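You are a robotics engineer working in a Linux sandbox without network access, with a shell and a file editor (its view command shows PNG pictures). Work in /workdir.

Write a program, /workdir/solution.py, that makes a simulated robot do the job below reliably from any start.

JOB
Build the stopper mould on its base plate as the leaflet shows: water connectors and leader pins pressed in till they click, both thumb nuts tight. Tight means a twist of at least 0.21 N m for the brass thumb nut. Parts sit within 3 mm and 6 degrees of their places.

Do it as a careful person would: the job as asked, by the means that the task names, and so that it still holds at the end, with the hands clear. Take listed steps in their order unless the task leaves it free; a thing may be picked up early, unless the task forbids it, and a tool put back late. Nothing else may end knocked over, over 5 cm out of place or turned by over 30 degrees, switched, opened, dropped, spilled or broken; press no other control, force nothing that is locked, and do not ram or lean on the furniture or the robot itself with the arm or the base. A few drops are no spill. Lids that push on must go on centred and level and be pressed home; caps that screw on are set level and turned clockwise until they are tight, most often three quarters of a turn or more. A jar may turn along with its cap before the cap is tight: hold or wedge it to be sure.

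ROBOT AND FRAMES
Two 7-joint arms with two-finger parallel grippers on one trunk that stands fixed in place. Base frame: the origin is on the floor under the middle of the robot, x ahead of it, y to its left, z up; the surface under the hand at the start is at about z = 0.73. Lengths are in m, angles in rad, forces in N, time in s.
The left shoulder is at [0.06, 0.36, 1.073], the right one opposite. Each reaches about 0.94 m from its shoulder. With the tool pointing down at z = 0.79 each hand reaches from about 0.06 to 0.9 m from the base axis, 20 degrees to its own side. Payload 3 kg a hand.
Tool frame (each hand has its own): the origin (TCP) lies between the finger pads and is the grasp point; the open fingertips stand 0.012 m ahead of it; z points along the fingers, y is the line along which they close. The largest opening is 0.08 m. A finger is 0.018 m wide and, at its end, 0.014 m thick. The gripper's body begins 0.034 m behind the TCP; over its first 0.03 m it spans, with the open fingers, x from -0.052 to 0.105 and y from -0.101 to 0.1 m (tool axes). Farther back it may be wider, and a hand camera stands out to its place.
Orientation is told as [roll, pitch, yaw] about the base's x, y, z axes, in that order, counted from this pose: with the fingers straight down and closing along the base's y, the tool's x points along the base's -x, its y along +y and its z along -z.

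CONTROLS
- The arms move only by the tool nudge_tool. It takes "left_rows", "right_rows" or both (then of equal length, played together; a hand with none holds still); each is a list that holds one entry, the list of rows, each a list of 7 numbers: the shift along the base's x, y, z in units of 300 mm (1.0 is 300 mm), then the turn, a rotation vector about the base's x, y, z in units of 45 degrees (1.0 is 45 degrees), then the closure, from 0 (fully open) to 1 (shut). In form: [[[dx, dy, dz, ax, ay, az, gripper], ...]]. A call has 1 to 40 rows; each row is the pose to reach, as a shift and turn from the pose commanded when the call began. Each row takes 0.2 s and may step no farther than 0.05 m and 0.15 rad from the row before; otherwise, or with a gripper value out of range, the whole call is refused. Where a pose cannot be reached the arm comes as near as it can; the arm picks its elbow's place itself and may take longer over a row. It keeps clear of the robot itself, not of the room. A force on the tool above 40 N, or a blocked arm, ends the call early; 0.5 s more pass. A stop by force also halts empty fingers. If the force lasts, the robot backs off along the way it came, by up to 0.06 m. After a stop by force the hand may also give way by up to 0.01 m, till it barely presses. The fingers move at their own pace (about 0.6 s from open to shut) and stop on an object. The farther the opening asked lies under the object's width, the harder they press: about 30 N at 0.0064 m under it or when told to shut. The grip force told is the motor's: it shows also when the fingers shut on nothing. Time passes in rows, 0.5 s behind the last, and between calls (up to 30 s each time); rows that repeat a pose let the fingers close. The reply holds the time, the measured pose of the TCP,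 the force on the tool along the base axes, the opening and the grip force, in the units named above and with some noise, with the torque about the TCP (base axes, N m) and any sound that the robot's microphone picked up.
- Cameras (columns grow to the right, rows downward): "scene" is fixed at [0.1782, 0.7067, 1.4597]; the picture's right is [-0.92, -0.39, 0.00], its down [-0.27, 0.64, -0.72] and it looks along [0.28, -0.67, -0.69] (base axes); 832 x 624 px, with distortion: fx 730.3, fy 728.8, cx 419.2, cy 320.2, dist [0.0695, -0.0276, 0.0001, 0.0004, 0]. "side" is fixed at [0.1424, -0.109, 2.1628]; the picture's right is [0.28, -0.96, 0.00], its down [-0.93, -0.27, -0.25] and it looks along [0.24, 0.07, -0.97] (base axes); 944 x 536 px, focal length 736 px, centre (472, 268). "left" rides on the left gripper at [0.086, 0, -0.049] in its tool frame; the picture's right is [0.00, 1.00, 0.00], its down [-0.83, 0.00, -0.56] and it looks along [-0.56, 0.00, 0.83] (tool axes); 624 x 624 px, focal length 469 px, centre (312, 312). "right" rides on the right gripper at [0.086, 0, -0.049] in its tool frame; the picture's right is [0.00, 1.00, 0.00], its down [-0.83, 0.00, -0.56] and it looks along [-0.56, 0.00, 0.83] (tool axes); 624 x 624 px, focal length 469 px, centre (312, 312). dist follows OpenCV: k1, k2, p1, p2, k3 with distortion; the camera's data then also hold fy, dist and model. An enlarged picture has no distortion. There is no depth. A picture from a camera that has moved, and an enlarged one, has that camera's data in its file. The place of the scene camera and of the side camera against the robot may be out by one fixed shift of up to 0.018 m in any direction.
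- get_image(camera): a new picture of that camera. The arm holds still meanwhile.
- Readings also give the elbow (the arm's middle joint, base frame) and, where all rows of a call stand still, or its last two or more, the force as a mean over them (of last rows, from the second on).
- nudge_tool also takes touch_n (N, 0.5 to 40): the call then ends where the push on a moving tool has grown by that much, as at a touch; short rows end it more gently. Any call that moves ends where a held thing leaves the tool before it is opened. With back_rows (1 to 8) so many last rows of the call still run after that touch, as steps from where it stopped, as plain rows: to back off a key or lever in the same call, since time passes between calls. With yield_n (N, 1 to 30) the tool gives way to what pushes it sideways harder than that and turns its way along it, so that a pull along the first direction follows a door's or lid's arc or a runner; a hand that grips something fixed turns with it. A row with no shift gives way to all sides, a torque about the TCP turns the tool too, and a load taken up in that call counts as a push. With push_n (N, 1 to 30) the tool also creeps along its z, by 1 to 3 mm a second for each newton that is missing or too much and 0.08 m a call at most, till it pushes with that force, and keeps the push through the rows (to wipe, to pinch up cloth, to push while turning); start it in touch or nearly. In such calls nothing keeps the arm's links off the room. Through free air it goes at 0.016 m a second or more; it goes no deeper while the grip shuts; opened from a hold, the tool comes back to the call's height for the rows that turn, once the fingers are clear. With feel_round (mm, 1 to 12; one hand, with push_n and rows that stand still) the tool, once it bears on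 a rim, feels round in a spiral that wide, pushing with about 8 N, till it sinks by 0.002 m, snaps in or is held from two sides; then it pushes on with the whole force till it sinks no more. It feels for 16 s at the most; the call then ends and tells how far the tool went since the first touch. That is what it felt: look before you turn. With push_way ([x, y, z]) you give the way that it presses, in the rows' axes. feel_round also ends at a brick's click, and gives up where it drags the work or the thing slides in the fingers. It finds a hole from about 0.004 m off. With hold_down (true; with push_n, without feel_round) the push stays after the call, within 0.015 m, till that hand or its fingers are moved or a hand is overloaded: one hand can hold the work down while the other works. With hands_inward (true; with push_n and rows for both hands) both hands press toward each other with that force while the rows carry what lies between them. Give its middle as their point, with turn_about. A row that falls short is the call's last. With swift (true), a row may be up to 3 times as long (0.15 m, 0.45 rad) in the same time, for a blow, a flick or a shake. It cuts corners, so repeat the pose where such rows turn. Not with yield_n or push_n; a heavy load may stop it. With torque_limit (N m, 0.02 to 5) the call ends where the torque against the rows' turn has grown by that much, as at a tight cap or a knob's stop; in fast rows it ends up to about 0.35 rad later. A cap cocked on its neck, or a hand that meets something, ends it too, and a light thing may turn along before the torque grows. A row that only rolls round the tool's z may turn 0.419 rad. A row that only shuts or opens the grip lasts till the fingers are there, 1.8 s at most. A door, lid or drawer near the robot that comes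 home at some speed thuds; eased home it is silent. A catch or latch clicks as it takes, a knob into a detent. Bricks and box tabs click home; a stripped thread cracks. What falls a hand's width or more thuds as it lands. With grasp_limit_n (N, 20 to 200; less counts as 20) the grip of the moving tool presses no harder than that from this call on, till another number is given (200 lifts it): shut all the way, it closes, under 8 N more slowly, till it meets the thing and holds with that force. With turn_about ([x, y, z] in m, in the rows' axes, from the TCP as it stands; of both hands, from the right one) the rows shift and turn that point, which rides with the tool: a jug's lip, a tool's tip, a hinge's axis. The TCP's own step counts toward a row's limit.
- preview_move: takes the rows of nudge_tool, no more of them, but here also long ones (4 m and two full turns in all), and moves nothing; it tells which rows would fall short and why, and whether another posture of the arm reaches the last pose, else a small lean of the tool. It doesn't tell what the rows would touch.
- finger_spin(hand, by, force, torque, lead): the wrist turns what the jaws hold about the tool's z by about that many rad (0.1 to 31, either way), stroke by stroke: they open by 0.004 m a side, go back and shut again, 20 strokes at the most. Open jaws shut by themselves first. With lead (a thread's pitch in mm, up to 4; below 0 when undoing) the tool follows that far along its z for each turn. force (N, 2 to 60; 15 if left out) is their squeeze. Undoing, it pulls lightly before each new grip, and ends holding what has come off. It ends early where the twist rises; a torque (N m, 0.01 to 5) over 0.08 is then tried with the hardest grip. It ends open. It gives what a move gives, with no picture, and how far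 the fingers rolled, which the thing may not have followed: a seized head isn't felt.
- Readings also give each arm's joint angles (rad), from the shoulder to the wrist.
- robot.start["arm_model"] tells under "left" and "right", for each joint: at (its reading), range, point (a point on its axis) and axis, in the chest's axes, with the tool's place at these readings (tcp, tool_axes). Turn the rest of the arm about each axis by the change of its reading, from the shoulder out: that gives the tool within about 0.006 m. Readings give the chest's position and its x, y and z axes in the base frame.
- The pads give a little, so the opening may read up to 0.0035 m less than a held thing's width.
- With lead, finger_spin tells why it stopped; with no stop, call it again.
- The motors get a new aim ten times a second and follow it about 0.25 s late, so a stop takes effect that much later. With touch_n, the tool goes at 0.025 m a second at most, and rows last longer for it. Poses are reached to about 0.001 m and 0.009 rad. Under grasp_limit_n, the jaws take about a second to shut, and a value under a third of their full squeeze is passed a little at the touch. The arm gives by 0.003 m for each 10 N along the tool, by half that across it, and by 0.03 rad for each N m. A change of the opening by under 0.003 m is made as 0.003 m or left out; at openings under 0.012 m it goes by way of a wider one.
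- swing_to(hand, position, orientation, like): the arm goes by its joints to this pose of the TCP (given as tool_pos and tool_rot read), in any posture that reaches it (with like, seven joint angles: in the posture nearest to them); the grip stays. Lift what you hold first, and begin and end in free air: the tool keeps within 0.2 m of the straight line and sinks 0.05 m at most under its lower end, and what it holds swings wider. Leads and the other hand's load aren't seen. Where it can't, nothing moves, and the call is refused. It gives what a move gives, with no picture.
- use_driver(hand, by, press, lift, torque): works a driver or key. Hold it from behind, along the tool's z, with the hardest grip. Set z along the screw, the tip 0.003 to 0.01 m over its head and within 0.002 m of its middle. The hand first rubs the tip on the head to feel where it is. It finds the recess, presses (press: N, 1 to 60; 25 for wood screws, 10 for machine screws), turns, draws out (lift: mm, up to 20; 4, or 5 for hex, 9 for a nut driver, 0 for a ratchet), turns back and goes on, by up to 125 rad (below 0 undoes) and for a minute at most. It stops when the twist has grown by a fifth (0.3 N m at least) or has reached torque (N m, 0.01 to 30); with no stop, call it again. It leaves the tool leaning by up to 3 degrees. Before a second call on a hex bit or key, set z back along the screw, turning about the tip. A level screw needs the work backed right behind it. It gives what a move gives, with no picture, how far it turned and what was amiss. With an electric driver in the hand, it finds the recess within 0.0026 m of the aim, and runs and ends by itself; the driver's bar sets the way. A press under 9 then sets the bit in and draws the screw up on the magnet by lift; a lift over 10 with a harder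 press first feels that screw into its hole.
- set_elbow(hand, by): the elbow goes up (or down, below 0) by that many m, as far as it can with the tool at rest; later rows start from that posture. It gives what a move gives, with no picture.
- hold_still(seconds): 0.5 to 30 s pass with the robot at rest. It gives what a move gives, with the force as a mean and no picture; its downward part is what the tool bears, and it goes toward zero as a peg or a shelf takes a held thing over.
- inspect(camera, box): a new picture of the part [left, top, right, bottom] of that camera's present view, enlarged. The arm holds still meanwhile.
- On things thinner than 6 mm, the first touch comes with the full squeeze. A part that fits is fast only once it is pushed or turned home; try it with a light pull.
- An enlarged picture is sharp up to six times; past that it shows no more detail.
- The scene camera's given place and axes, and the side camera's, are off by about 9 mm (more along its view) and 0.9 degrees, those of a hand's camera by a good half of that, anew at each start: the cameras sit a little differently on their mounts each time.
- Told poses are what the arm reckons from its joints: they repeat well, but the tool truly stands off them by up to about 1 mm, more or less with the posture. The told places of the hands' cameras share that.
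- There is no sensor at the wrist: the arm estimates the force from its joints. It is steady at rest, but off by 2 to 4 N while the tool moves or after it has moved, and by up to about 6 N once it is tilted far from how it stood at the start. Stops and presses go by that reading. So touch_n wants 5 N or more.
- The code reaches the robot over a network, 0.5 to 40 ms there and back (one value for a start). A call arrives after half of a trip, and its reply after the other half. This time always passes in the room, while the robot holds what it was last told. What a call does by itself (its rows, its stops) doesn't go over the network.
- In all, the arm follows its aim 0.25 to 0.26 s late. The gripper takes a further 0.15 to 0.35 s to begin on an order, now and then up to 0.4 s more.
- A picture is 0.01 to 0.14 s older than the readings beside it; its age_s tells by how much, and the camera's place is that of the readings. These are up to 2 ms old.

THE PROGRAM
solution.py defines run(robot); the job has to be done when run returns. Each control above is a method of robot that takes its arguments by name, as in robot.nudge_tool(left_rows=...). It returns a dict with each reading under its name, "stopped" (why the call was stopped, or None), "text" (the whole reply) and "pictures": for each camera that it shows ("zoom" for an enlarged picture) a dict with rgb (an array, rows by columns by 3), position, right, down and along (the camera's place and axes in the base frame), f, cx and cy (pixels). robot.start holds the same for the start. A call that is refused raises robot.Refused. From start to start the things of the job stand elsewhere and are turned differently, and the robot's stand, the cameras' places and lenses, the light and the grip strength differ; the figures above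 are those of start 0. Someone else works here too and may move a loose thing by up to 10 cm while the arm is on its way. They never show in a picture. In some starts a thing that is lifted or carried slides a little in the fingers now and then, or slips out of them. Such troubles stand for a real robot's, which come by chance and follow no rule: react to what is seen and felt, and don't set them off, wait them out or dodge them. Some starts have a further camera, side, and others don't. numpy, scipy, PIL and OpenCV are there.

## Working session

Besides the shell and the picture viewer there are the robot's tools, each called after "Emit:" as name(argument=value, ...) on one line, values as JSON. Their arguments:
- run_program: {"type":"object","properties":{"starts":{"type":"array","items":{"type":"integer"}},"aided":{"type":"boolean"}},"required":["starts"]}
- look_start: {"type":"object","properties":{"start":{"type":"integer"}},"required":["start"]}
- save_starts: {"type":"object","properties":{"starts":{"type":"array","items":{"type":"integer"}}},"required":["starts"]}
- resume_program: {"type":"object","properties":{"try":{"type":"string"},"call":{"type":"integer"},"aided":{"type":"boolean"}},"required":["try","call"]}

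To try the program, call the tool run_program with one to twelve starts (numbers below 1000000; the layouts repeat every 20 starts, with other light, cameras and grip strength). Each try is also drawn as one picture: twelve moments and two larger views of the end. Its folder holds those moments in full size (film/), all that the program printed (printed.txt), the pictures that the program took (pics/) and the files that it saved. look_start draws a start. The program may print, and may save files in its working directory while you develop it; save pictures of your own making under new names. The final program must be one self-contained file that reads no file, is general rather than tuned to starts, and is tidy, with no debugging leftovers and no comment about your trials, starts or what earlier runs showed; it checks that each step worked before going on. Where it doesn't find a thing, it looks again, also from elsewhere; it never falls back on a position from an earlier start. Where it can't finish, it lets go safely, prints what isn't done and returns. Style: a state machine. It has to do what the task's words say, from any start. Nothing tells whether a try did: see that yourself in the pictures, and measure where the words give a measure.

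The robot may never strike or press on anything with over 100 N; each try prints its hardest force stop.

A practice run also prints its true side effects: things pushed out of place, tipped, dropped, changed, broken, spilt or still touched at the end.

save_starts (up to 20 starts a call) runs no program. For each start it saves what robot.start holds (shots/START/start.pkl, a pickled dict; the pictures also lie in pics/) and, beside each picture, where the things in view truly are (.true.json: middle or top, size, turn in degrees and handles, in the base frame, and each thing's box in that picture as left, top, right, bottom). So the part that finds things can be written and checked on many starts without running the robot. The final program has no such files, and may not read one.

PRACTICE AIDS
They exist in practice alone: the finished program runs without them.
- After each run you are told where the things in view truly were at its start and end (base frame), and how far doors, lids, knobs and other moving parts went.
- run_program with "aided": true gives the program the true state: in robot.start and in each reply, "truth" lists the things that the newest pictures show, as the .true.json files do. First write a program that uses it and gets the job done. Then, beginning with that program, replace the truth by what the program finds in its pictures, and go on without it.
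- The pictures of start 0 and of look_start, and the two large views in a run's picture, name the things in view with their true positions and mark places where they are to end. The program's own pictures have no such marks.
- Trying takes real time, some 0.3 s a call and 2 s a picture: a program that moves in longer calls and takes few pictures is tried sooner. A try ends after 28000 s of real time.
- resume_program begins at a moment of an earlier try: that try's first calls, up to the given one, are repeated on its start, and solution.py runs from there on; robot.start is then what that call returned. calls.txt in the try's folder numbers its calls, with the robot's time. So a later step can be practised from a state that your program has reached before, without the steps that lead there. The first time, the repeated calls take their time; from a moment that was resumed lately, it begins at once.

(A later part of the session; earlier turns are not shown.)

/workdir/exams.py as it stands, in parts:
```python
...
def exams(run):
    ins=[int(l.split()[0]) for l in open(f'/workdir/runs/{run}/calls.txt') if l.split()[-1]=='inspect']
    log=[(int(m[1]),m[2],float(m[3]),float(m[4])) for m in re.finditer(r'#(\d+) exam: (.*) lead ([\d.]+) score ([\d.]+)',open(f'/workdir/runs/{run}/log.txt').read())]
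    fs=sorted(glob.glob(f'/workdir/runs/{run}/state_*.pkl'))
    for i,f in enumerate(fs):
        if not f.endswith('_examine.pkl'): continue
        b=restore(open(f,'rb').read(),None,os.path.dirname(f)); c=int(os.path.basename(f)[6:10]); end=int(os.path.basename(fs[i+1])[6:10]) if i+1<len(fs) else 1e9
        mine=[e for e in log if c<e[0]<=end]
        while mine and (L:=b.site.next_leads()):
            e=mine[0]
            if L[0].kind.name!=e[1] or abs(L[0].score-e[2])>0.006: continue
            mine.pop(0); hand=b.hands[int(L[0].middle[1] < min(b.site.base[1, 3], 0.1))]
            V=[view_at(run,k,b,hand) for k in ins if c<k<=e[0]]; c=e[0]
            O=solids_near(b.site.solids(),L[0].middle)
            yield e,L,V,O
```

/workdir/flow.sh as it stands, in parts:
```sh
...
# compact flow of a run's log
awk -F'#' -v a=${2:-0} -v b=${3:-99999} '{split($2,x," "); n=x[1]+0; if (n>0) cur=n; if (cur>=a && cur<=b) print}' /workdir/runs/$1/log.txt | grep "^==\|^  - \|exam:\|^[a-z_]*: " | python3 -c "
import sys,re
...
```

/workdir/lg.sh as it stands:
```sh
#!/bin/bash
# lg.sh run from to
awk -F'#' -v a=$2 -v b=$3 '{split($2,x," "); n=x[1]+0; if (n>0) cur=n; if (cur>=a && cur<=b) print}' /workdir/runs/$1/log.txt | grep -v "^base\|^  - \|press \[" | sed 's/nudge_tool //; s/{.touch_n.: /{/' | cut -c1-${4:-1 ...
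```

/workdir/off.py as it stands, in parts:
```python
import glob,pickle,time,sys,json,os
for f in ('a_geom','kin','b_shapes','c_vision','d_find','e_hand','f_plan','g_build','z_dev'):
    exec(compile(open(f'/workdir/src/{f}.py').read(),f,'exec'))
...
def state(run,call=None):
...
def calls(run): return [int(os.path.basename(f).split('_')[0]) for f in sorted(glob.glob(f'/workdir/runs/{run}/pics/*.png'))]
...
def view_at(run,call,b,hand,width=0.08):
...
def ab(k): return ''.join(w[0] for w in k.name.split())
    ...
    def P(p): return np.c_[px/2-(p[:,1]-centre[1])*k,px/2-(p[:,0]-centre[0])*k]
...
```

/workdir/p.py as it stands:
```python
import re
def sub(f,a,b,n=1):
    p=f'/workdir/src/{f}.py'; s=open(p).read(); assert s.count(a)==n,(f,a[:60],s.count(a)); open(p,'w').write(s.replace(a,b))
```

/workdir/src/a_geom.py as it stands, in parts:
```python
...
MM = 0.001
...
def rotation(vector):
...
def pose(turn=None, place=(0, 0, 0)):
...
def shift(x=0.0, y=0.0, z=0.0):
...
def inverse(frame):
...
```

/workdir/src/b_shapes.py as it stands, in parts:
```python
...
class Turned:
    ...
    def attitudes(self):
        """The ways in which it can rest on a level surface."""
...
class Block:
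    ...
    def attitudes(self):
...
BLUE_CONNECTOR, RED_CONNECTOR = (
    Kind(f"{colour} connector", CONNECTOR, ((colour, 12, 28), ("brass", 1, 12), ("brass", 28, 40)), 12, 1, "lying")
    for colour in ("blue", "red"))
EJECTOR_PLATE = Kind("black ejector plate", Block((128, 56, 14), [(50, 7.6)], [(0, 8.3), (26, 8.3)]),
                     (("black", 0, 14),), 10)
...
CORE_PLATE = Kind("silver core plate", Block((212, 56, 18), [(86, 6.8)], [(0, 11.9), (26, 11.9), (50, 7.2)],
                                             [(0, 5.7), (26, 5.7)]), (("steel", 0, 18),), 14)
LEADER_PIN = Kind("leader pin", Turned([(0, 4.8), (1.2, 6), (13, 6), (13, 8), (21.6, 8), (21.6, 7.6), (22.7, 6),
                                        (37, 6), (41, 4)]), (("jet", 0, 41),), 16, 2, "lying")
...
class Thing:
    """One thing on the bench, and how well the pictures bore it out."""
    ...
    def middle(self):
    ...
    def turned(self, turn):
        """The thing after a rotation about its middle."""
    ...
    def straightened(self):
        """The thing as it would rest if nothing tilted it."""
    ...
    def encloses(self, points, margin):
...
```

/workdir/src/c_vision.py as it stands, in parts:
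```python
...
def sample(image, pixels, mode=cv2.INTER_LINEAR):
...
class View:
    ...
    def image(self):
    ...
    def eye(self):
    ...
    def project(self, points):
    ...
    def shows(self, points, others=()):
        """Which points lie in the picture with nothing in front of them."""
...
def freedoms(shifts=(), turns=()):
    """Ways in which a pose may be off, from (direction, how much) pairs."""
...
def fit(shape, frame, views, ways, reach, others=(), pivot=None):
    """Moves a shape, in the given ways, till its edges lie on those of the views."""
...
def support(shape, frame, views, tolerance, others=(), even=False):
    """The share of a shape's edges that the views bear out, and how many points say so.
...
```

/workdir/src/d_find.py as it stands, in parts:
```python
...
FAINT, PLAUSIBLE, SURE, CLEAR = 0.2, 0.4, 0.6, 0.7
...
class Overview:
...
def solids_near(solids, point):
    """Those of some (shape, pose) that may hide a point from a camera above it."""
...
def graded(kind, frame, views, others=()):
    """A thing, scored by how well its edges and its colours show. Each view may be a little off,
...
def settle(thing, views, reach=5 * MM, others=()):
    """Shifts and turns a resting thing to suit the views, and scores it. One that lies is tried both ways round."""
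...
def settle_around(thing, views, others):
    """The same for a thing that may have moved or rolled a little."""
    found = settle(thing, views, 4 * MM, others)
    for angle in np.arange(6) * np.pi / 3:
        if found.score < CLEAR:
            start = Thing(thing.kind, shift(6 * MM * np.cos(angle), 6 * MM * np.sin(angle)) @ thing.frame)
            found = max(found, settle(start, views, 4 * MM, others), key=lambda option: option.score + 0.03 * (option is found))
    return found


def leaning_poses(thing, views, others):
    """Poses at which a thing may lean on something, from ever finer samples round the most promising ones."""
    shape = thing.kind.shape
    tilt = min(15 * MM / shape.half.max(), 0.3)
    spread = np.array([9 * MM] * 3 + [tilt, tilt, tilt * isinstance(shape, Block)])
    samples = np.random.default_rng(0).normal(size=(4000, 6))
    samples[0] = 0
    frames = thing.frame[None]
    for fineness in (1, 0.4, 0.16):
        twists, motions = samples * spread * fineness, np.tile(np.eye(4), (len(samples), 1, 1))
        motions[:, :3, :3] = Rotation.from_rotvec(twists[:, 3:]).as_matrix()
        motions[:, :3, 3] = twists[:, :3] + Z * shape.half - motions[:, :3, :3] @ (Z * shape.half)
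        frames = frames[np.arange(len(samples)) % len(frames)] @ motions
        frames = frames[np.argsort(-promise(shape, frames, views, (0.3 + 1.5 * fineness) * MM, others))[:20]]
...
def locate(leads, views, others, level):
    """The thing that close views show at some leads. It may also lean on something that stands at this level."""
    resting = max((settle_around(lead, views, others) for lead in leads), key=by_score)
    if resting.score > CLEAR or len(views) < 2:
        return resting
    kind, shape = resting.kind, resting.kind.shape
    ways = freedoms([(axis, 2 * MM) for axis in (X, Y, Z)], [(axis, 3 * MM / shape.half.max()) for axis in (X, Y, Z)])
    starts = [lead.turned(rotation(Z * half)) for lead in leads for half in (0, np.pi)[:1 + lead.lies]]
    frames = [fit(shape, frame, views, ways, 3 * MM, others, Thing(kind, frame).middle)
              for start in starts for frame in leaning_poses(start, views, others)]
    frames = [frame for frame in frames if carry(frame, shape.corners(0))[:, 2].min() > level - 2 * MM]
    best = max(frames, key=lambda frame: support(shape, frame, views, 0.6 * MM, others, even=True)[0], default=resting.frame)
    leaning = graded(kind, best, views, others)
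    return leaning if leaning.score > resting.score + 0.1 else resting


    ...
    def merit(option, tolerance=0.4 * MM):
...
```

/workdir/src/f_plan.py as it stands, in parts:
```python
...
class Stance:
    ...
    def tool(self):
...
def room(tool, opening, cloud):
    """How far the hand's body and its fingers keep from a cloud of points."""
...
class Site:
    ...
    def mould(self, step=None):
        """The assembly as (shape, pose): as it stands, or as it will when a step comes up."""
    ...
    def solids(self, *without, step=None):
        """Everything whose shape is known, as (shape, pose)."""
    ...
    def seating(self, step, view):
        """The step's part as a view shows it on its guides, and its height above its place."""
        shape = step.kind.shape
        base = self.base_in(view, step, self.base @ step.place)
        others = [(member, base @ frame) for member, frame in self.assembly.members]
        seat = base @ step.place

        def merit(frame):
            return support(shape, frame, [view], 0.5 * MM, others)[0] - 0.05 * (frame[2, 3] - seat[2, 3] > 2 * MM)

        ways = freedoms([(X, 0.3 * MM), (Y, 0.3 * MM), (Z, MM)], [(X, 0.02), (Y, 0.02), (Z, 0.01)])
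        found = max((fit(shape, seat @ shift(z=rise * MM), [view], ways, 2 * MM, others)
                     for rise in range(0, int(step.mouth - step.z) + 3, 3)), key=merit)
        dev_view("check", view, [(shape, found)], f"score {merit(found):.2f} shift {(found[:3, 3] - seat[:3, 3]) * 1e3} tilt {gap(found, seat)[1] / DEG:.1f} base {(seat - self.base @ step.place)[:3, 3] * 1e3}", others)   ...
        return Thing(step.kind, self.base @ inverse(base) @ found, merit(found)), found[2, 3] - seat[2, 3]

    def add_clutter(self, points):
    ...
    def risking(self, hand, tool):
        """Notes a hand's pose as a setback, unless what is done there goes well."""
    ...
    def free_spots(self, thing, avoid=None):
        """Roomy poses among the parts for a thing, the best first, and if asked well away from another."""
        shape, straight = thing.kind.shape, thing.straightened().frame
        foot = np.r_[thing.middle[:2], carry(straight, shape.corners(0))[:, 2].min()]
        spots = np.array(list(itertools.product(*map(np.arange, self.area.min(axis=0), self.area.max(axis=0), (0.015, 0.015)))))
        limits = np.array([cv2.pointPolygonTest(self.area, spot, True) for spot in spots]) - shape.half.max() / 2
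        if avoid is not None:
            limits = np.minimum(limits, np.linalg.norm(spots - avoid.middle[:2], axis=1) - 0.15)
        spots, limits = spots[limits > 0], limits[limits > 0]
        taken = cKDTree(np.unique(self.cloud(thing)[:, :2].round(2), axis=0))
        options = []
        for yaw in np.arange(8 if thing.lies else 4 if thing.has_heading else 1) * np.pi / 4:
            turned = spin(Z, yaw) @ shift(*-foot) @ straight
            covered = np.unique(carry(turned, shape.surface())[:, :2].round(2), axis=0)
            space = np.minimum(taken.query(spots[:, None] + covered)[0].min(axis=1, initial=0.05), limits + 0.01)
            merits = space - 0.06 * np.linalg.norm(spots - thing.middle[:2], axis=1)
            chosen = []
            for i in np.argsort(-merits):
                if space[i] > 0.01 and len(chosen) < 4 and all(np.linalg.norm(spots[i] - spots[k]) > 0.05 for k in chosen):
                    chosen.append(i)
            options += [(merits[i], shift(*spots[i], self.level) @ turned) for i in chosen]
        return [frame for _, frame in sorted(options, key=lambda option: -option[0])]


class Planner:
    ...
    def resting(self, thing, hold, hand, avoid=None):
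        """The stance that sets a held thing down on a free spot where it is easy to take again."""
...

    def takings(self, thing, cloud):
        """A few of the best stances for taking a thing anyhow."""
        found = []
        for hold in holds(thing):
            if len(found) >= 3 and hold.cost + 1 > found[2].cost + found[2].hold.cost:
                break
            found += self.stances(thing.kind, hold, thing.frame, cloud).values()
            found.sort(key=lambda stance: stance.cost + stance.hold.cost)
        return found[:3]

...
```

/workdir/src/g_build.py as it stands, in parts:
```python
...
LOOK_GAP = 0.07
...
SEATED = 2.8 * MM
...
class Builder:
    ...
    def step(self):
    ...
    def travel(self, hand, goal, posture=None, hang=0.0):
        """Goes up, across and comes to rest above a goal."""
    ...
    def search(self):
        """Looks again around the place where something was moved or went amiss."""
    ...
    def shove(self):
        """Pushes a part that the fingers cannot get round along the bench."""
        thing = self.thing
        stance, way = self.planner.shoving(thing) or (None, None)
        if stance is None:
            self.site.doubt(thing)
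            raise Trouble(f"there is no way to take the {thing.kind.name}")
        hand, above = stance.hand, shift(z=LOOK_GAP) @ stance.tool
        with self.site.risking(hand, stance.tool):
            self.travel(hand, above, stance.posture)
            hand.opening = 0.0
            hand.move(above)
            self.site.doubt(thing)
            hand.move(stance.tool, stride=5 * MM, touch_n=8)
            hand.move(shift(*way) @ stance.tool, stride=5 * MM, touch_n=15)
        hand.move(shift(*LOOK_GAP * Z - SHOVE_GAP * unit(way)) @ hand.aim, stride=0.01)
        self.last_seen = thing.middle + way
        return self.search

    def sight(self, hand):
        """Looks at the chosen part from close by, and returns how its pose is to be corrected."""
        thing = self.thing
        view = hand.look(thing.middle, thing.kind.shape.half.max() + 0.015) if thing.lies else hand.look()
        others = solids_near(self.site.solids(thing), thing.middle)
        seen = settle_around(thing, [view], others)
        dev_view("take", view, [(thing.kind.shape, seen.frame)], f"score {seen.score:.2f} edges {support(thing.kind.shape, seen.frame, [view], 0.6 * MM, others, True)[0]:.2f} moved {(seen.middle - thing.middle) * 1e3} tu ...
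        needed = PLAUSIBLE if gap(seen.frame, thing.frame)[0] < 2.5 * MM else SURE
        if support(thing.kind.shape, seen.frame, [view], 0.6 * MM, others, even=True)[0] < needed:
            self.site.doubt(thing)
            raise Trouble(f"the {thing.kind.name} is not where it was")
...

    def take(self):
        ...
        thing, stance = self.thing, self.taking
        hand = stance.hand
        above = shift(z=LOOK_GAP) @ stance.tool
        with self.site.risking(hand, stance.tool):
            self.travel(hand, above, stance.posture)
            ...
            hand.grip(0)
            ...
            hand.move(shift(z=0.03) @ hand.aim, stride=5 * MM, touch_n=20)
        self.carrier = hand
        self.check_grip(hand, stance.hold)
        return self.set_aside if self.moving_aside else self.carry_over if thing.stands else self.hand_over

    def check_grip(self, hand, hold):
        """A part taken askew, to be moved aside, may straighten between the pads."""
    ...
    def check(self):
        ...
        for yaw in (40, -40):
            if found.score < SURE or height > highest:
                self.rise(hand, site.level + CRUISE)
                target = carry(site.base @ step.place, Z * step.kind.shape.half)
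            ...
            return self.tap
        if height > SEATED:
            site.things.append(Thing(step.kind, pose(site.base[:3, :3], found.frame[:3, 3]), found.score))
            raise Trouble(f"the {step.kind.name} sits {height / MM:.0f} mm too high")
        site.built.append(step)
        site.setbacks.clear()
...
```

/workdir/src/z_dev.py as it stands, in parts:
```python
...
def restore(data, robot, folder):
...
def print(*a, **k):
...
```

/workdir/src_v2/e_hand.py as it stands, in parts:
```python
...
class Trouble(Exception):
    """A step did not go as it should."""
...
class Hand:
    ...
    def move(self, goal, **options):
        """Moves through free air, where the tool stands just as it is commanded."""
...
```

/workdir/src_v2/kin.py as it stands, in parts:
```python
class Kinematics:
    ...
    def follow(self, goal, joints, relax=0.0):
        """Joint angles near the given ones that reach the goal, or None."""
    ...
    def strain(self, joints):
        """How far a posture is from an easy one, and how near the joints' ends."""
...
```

View /workdir/v/m1.png

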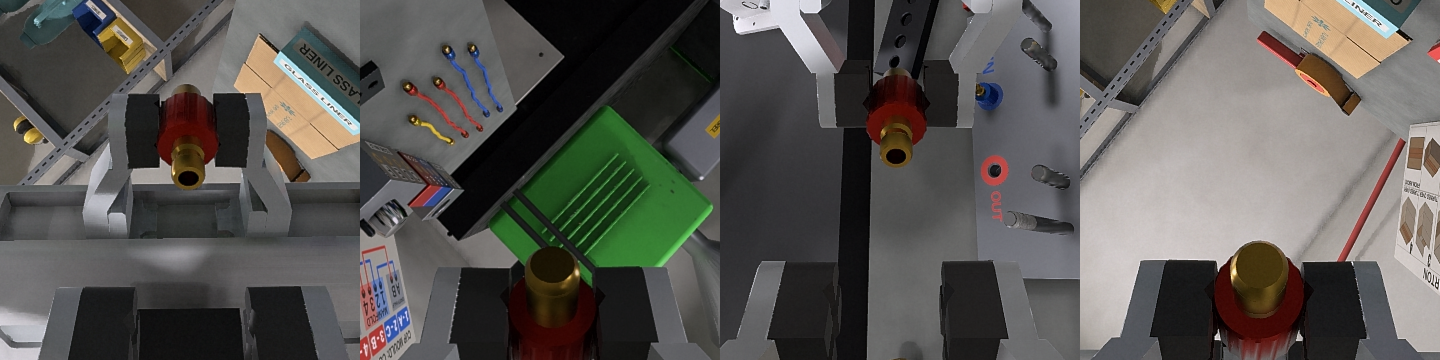

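```bash
cd /workdir; cat > /tmp/a.py <<'E'
exec(open('off.py').read())
import re
for r in sorted(glob.glob('runs/01[78]_start*')+glob.glob('runs/02[67]_start*')):
    if not os.path.exists(r+'/log.txt'): continue
    L=open(r+'/log.txt').read().splitlines(); run=r[5:]
    for i,l in enumerate(L):
        m=re.search(r"#(\d+) t=(\d+) .* z=([\d.]+) .*left the tool",l)
        if not m: continue
        tk=[x for x in L[:i] if x.startswith('== ')][-1]; c=int(tk.split()[1][1:])
        try:
            f=f'/workdir/runs/{run}/state_{c:04d}_take.pkl'; b=restore(open(f,'rb').read(),None,os.path.dirname(f)); p0=b.thing.middle
            nx=[x for x in L[i:] if x.startswith('== ') and b.thing.kind.name in x][0]; c2=int(nx.split()[1][1:])
            ex=[x for x in L[i:L.index(nx)] if 'exam: '+b.thing.kind.name in x]
            best=max(ex,key=lambda x:float(re.search(r'score ([\d.]+)',x)[1])); p=np.array([float(v) for v in re.search(r'at \[(.*?)\]',best)[1].split()])/1e3
            print(run,ab(b.thing.kind),'z',m[3],'from',((p0-b.site.base[:3,3])*1e3)[:2].round(),'moved',((p-p0)*1e3).round(),best.split('rise')[1][:6],re.search(r'score ([\d.]+)',best)[1])
        except Exception as e: print(run,c,'?',repr(e)[:50])
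E
python3 /tmp/a.py; python3 - <<'E'
exec(open('/workdir/off.py').read())
b=state('027_start25',472); print(b.thing.middle if b.thing else None,b.site.base[:3,3])
v=b.site.stations[3].view; cv2.imwrite('/tmp/x.png',np.uint8(np.clip(v.image[...,::-1],0,255)))
for st in b.site.stations[2:4]:
    v=st.view
    xs=np.arange(0.30,0.50,0.005); P=np.c_[xs,0*xs+v.eye[1],0*xs+0.73]; ok=v.shows(P)
    print([ (round(x,3),int(g)) for x,g in zip(xs[ok],sample(v.image.mean(2),v.project(P[ok])[None])[0])][::1])
E
```

```text
017_start11 115 ? ValueError('max() iterable argument is empty')
017_start11 473 ? ValueError('max() iterable argument is empty')
017_start14 128 ? ValueError('max() iterable argument is empty')
017_start14 335 ? ValueError('max() iterable argument is empty')
018_start14 224 ? ValueError('max() iterable argument is empty')
018_start14 cc z 0.7889 from [-100. -290.] moved [-0. -0.  0.]  1.00  0.83
018_start2 bc z 0.7428 from [ -53. -139.] moved [-92. -55.  -0.]  0.00  0.88
026_start30 lp z 0.7832 from [95. 45.] moved [-61. 123.   0.]  0.00  0.72
026_start34 cc z 0.9359 from [-100. -290.] moved [112. -72.  -7.]  -0.12 0.82
027_start21 rs z 0.996 from [ 180. -174.] moved [-77. 126.   0.]  1.00  0.93
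027_start21 bcp z 0.9636 from [170. 365.] moved [ 1. -1.  0.]  1.00  0.98
027_start23 rrp z 0.773 from [-28. 237.] moved [ 1.  1. -0.]  1.00  0.96
027_start23 tn z 0.7867 from [153.   5.] moved [-1. -1. -0.]  1.00  0.94
027_start25 cc z 0.9181 from [-155.   22.] moved [ 80. 601.  -7.]  -0.12 0.21
027_start26 218 ? ValueError('max() iterable argument is empty')
027_start28 bc z 0.9287 from [ -16. -247.] moved [-2. 45. -0.]  0.00  0.90
027_start28 bep z 0.9608 from [-148.  170.] moved [ 1. -2. -0.]  1.00  0.84
027_start29 ep z 0.9842 from [ 130. -267.] moved [-17.  21. -29.]  -0.00 0.84
027_start29 rrp z 0.9466 from [-117.  258.] moved [-0. -0.  0.]  1.00  0.98
027_start36 bc z 0.8015 from [ -35. -385.] moved [-30. 441.  16.]  0.00  0.85
027_start36 bep z 0.9644 from [-168.  123.] moved [ 217. -143.   20.]  -0.99 0.85
027_start36 437 ? ValueError('max() iterable argument is empty')
[0.45 0.08 0.75] [0.61 0.06 0.75]
[(np.float64(0.39), 56), (np.float64(0.395), 95), (np.float64(0.4), 141), (np.float64(0.405), 140), (np.float64(0.41), 139), (np.float64(0.415), 137), (np.float64(0.42), 139), (np.float64(0.425), 136), (np.float64(0.43), 136), (np.float64(0.435), 134), (np.float64(0.44), 137), (np.float64(0.445), 138), (np.float64(0.45), 139), (np.float64(0.455), 139), (np.float64(0.46), 142), (np.float64(0.465), 142), (np.float64(0.47), 142), (np.float64(0.475), 143), (np.float64(0.48), 142), (np.float64(0.485), 141), (np.float64(0.49), 142), (np.float64(0.495), 142)]
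[(np.float64(0.39), 85), (np.float64(0.395), 84), (np.float64(0.4), 104), (np.float64(0.405), 105), (np.float64(0.41), 108), (np.float64(0.415), 107), (np.float64(0.42), 105), (np.float64(0.425), 104), (np.float64(0.43), 104), (np.float64(0.435), 107), (np.float64(0.44), 107), (np.float64(0.445), 104), (np.float64(0.45), 104), (np.float64(0.455), 104), (np.float64(0.46), 102), (np.float64(0.465), 158), (np.float64(0.47), 145), (np.float64(0.475), 2), (np.float64(0.48), 10), (np.float64(0.485), 133), (np.float64(0.49), 155), (np.float64(0.495), 94)]
```

```bash
cd /workdir; cat > /tmp/a.py <<'E'
exec(open('off.py').read())
import re
def ev(shape,frame,views,others=()):
    s,c=support(shape,frame,views,0.6*MM,others); return s,c
for r in sorted(glob.glob('runs/027_start*')+['runs/026_start%d'%i for i in (27,30,34)]):
    run=r[5:]; out=[]
    cs=[(int(l.split()[0]),l.split()[-1]) for l in open(r+'/calls.txt')]
    refused=0
    for f in sorted(glob.glob(r+'/state_*_take.pkl')):
        b=restore(open(f,'rb').read(),None,r); t=b.thing; c=int(os.path.basename(f)[6:10])
        if t.kind not in (EJECTOR_PLATE,CORE_PLATE,BLUE_CONNECTOR,RED_CONNECTOR,LEADER_PIN): continue
        best=None
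        for k,n in cs:
            if c-6<k<c+7 and n in('get_image','inspect'):
                v=view_at(run,k,b,b.taking.hand)
                if np.linalg.norm(v.tool[:3,3]-b.taking.tool[:3,3]-Z*LOOK_GAP)<0.01: best=v
        if best is None: continue
        O=solids_near(b.site.solids(t),t.middle); s=settle_around(t,[best],O); shape=t.kind.shape
        if isinstance(shape,Block):
            (a,n),(a2,n2)=ev(shape,s.frame,[best],O),ev(shape,s.frame@shape.attitudes()['inverted'],[best],O)
            out.append(f"{ab(t.kind)}{'' if t.stands else 'INV'} {(a-0.3)*n-(a2-0.3)*n2:+.0f}({n}/{n2})")
        elif t.lies:
            ways=freedoms([(X,4*MM),(Y,4*MM)],[(Z,0.15)])
            sc=[graded(t.kind,fit(shape,x.frame,[best],ways,4*MM,O,t.middle),[best],O).score for x in (t,t.turned(rotation(Z*np.pi)))]
            out.append(f"{ab(t.kind)} {sc[0]-sc[1]:+.2f}")
    print(run,*out,flush=True)
E
python3 /tmp/a.py
```

```text
026_start27 bc +0.06 bc +0.16 bc +0.19 bc +0.18 rc +0.13 rc -0.22 rc -0.08 rc +0.15 bep +49(258/186) scp +88(351/251) lp +0.36 lp +0.43
026_start30 bc +0.13 rc +0.13 bep +27(258/186) scp +68(335/235) lp +0.39 lp +0.44 lp +0.33 lp +0.42
026_start34 bc +0.11 bc +0.15 rc +0.11 rc +0.14 bep +41(258/186) scp +71(343/243) lp +0.41 lp +0.40 lp +0.36 lp +0.40
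027_start21 bc +0.14 rc +0.14 rc +0.10 bep +32(258/186) scp +84(343/243) lp +0.39 lp +0.32 lp +0.41
027_start23 bc +0.05 rc +0.11 bep +31(290/218) scp +75(357/257) lp +0.42 lp +0.43
027_start25 bc +0.14 rc +0.11 bep +35(258/186) scp +69(341/241) lp +0.43 lp +0.34 lp +0.44
027_start26 bc +0.17 rc +0.14 bep +47(258/186) scp +72(347/247) lp +0.38 lp +0.38
027_start28 bc +0.17 bc +0.16 bc +0.11 rc +0.20 rc +0.16 bep +27(258/186) bep +26(258/186) scp +75(359/259) scp +73(357/257) lp +0.41 lp +0.44
027_start29 bc +0.19 bc +0.15 rc +0.09 bep +32(258/186) scp +70(355/255) lp +0.43 lp +0.42
027_start36 bc +0.15 bc +0.16 bc +0.18 rc +0.22 rc +0.16 bep +26(290/218) bepINV -49(131/203)
027_start39 bc +0.16 bc +0.11 rc +0.15 bep +28(290/218) scp +82(341/241) lp +0.41 lp +0.39
```

```bash
cd /workdir; bash lg.sh 026_start27 195 250 150 | grep "==\|take:\|exam\|held:"; r=runs/026_start27; python3 mont.py v/m1.png 4 340 $(ls $r/dev_02[0-4]*_take.jpg | head -4)
```

```text
== #197 take 1 red connector right>right aside=True
    #202 take: score 0.85 edges 0.85 moved [-0.08 -0.25  0.  ] turn 0.1
== #222 take 1 red connector right>left aside=False
    #226 take: score 0.73 edges 0.71 moved [ 2.15 -2.17  0.  ] turn 178.1
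== #226 take 1 red connector left>right aside=False
    #231 take: score 0.94 edges 0.94 moved [ 0.11 -0.31  0.  ] turn 177.8
== #231 take 1 red connector right>left aside=False
    #236 take: score 0.88 edges 0.88 moved [0.43 1.2  0.  ] turn 0.1
    #246 held: near 0.62 far 0.62 [1.87 1.39] shift [ 1.78 -0.34 -0.43] turn 1.4
```

View /workdir/v/m1.png

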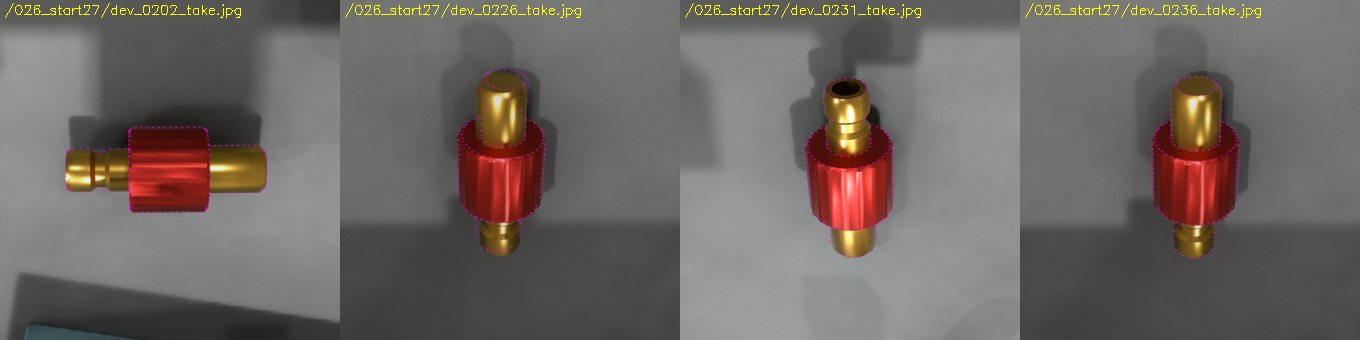

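```bash
cd /workdir; python3 - <<'E'
exec(open('p.py').read())
sub('b_shapes','("brass", 28, 40)), 12, 1, "lying")','("brass", 28, 40)), 10.5, 1, "lying")')
sub('d_find','''key=lambda option: option.score + 0.03 * (option is found))
    return found
''','''key=lambda option: option.score + 0.03 * (option is found))
    return max(found, settle(found, views, 2 * MM, others), key=by_score) if found.lies else found


def faced(thing, views, others):
    """A plate whose faces differ, turned over if the holes that show are those of its other face."""
    shape = thing.kind.shape
    if not isinstance(shape, Block) or shape.reversible:
        return thing

    def evidence(frame):
        share, count = support(shape, frame, views, 0.6 * MM, others)
        return (share - 0.3) * count

    over = thing.frame @ shape.attitudes()["inverted"]
    return Thing(thing.kind, over, thing.score) if evidence(over) > evidence(thing.frame) + 5 else thing
''')
sub('d_find','''    if resting.score > CLEAR or len(views) < 2:
        return resting
''','''    if resting.score > CLEAR or len(views) < 2:
        return faced(resting, views, others)
''')
sub('d_find','''    return leaning if leaning.score > resting.score + 0.1 else resting''','''    return faced(leaning if leaning.score > resting.score + 0.1 else resting, views, others)''')
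sub('g_build','seen = settle_around(thing, [view], others)','seen = faced(settle_around(thing, [view], others), [view], others)')
sub('f_plan','''        return Thing(step.kind, self.base @ inverse(base) @ found, merit(found)), found[2, 3] - seat[2, 3]
''','''        frame = faced(Thing(step.kind, found), [view], others).frame
        return Thing(step.kind, self.base @ inverse(base) @ frame, merit(frame)), found[2, 3] - seat[2, 3]
''')
sub('g_build','''        if height > SEATED:
            site.things.append(Thing(step.kind, pose(site.base[:3, :3], found.frame[:3, 3]), found.score))
            raise Trouble(f"the {step.kind.name} sits {height / MM:.0f} mm too high")
''','''        if height > SEATED or not found.stands:
            site.things.append(Thing(step.kind, found.straightened().frame, found.score))
            raise Trouble(f"the {step.kind.name} sits " + (f"{height / MM:.0f} mm too high" if found.stands else "upside down"))
''')
sub('g_build','''            if found.score < SURE or height > highest:
''','''            if found.score < SURE or height > highest or not found.stands:
''')
sub('f_plan','''    def takings(self, thing, cloud):
''','''    def inward(self, thing, stance):
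        """A round part that drops near the bench's edge may roll off it, so it is kept low till it is beside the mould.

        Returns the tool's poses for that; none where the part is safe or the way is not clear."""
        site, hand, shape = self.site, stance.hand, thing.kind.shape
        ahead, across = site.base[:2, 3] - thing.middle[:2]
        if isinstance(shape, Block) or ahead < 0.05 or site.slab.encloses(thing.middle * [1, 1, 0] + Z * site.level, MM):
            return []
        side = hand.sign if abs(across) < 0.1 else -np.sign(across)
        way = np.array([ahead, across + side * max(abs(across), 0.24), 0])
        cloud = np.vstack([site.cloud(thing), self.body])
        cloud = cloud[np.linalg.norm((cloud - thing.middle - way / 2)[:, :2], axis=1) < np.linalg.norm(way) / 2 + 0.15]
        swept = np.vstack([cloud - way * share for share in np.linspace(0, 1, 20)])
        under = swept[np.linalg.norm((swept - thing.middle)[:, :2], axis=1) < shape.half.max() + 0.02, 2]
        for rise in np.arange(under.max(initial=site.level + 0.028) + 0.012 - site.level, 0.12, 0.01):
            tools = [shift(*way * share + Z * rise) @ stance.tool for share in (0, 0.5, 1)]
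            if min(room(tools[0], stance.hold.width, swept)) > 0.012:
                postures = [hand.arm.follow(tool, stance.posture) for tool in tools]
                return tools[::2] if all(posture is not None and hand.arm.strain(posture) < 3 for posture in postures) else []
        return []

    def takings(self, thing, cloud):
''')
sub('f_plan','''            merits = space - 0.06 * np.linalg.norm(spots - thing.middle[:2], axis=1)
''','''            merits = (space - 0.06 * np.linalg.norm(spots - thing.middle[:2], axis=1)
                      - 0.12 * np.maximum(self.base[0, 3] - 0.05 - spots[:, 0], 0))
''')
sub('g_build','''        hand, above = stance.hand, shift(z=LOOK_GAP) @ stance.tool
        with self.site.risking(hand, stance.tool):
            self.travel(hand, above, stance.posture)
            hand.opening = 0.0
''','''        hand, above = stance.hand, shift(z=LOOK_GAP) @ stance.tool
        with self.site.risking(hand, stance.tool):
            self.travel(hand, above, stance.posture)
            hand.opening = 0.0
''')
sub('g_build','''        hand = stance.hand
        above = shift(z=LOOK_GAP) @ stance.tool
''','''        hand, above, inward = stance.hand, shift(z=LOOK_GAP) @ stance.tool, self.planner.inward(thing, stance)
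''')
sub('g_build','''        self.carrier = hand
        self.check_grip(hand, stance.hold)
''','''        self.carrier = hand
        for tool in inward:
            hand.move(change @ tool, stride=0.02)
        self.check_grip(hand, stance.hold)
''')
E
cat > /tmp/a.py <<'E'
exec(open('off.py').read())
for r in sorted(glob.glob('runs/027_start*'))[:8]:
    out=[]
    for f in sorted(glob.glob(r+'/state_*_take.pkl')):
        b=restore(open(f,'rb').read(),None,r); t=b.thing
        d=(t.middle-b.site.base[:3,3])*1e3
        if isinstance(t.kind.shape,Block) or d[0]>-50: continue
        t0=time.time(); T=b.planner.inward(t,b.taking)
        out.append(f"{ab(t.kind)}{b.taking.hand.side[0]}({d[0]:.0f},{d[1]:.0f}):"+(f"{(T[0][2,3]-b.taking.tool[2,3])*1e3:.0f}" if T else '-')+(f"/{time.time()-t0:.1f}s" if time.time()-t0>1 else ''))
    print(r[5:],*out[:12],flush=True)
E
python3 /tmp/a.py
```

```text
027_start21 bcl(-142,-40):- rcl(-138,-339):40 rcl(-138,-339):40 rcl(-142,-109):76 ccl(-64,-205):40 ccl(-107,-287):40 ccl(-179,-398):- tnl(-158,-204):59
027_start23 rsr(-131,-56):76 lpl(-127,-234):40 lpl(-148,-402):- ccl(-98,-184):40 ccr(-108,-108):40 tnl(-75,-335):40
027_start25 rsl(-129,-165):40 ccl(-175,-80):66 ccl(-155,22):70 ccl(-98,-234):40
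027_start26 rcl(-153,-263):40 rsr(-105,-356):40 ccr(-117,-66):40 tnl(-104,-167):40 tnr(-62,-447):59
027_start28 rsl(-73,-272):40 ccl(-76,-177):40 ccl(-121,-118):60
027_start29 bcl(-51,-183):46 rsr(-173,1):70 lpl(-138,-88):96 lpr(-52,-358):40 ccl(-122,-143):50 tnl(-74,-311):40
027_start36 bcr(-64,56):- bcr(-150,8):86
027_start39 bcl(-87,-226):46 rcr(-167,-190):46 lpl(-108,-147):46 ccl(-98,-175):40 ccl(-120,-304):40 ccr(-122,2):96 tnr(-99,-86):70
```

```bash
cd /workdir
python3 build.py dev
```

```text
2450 lines
```

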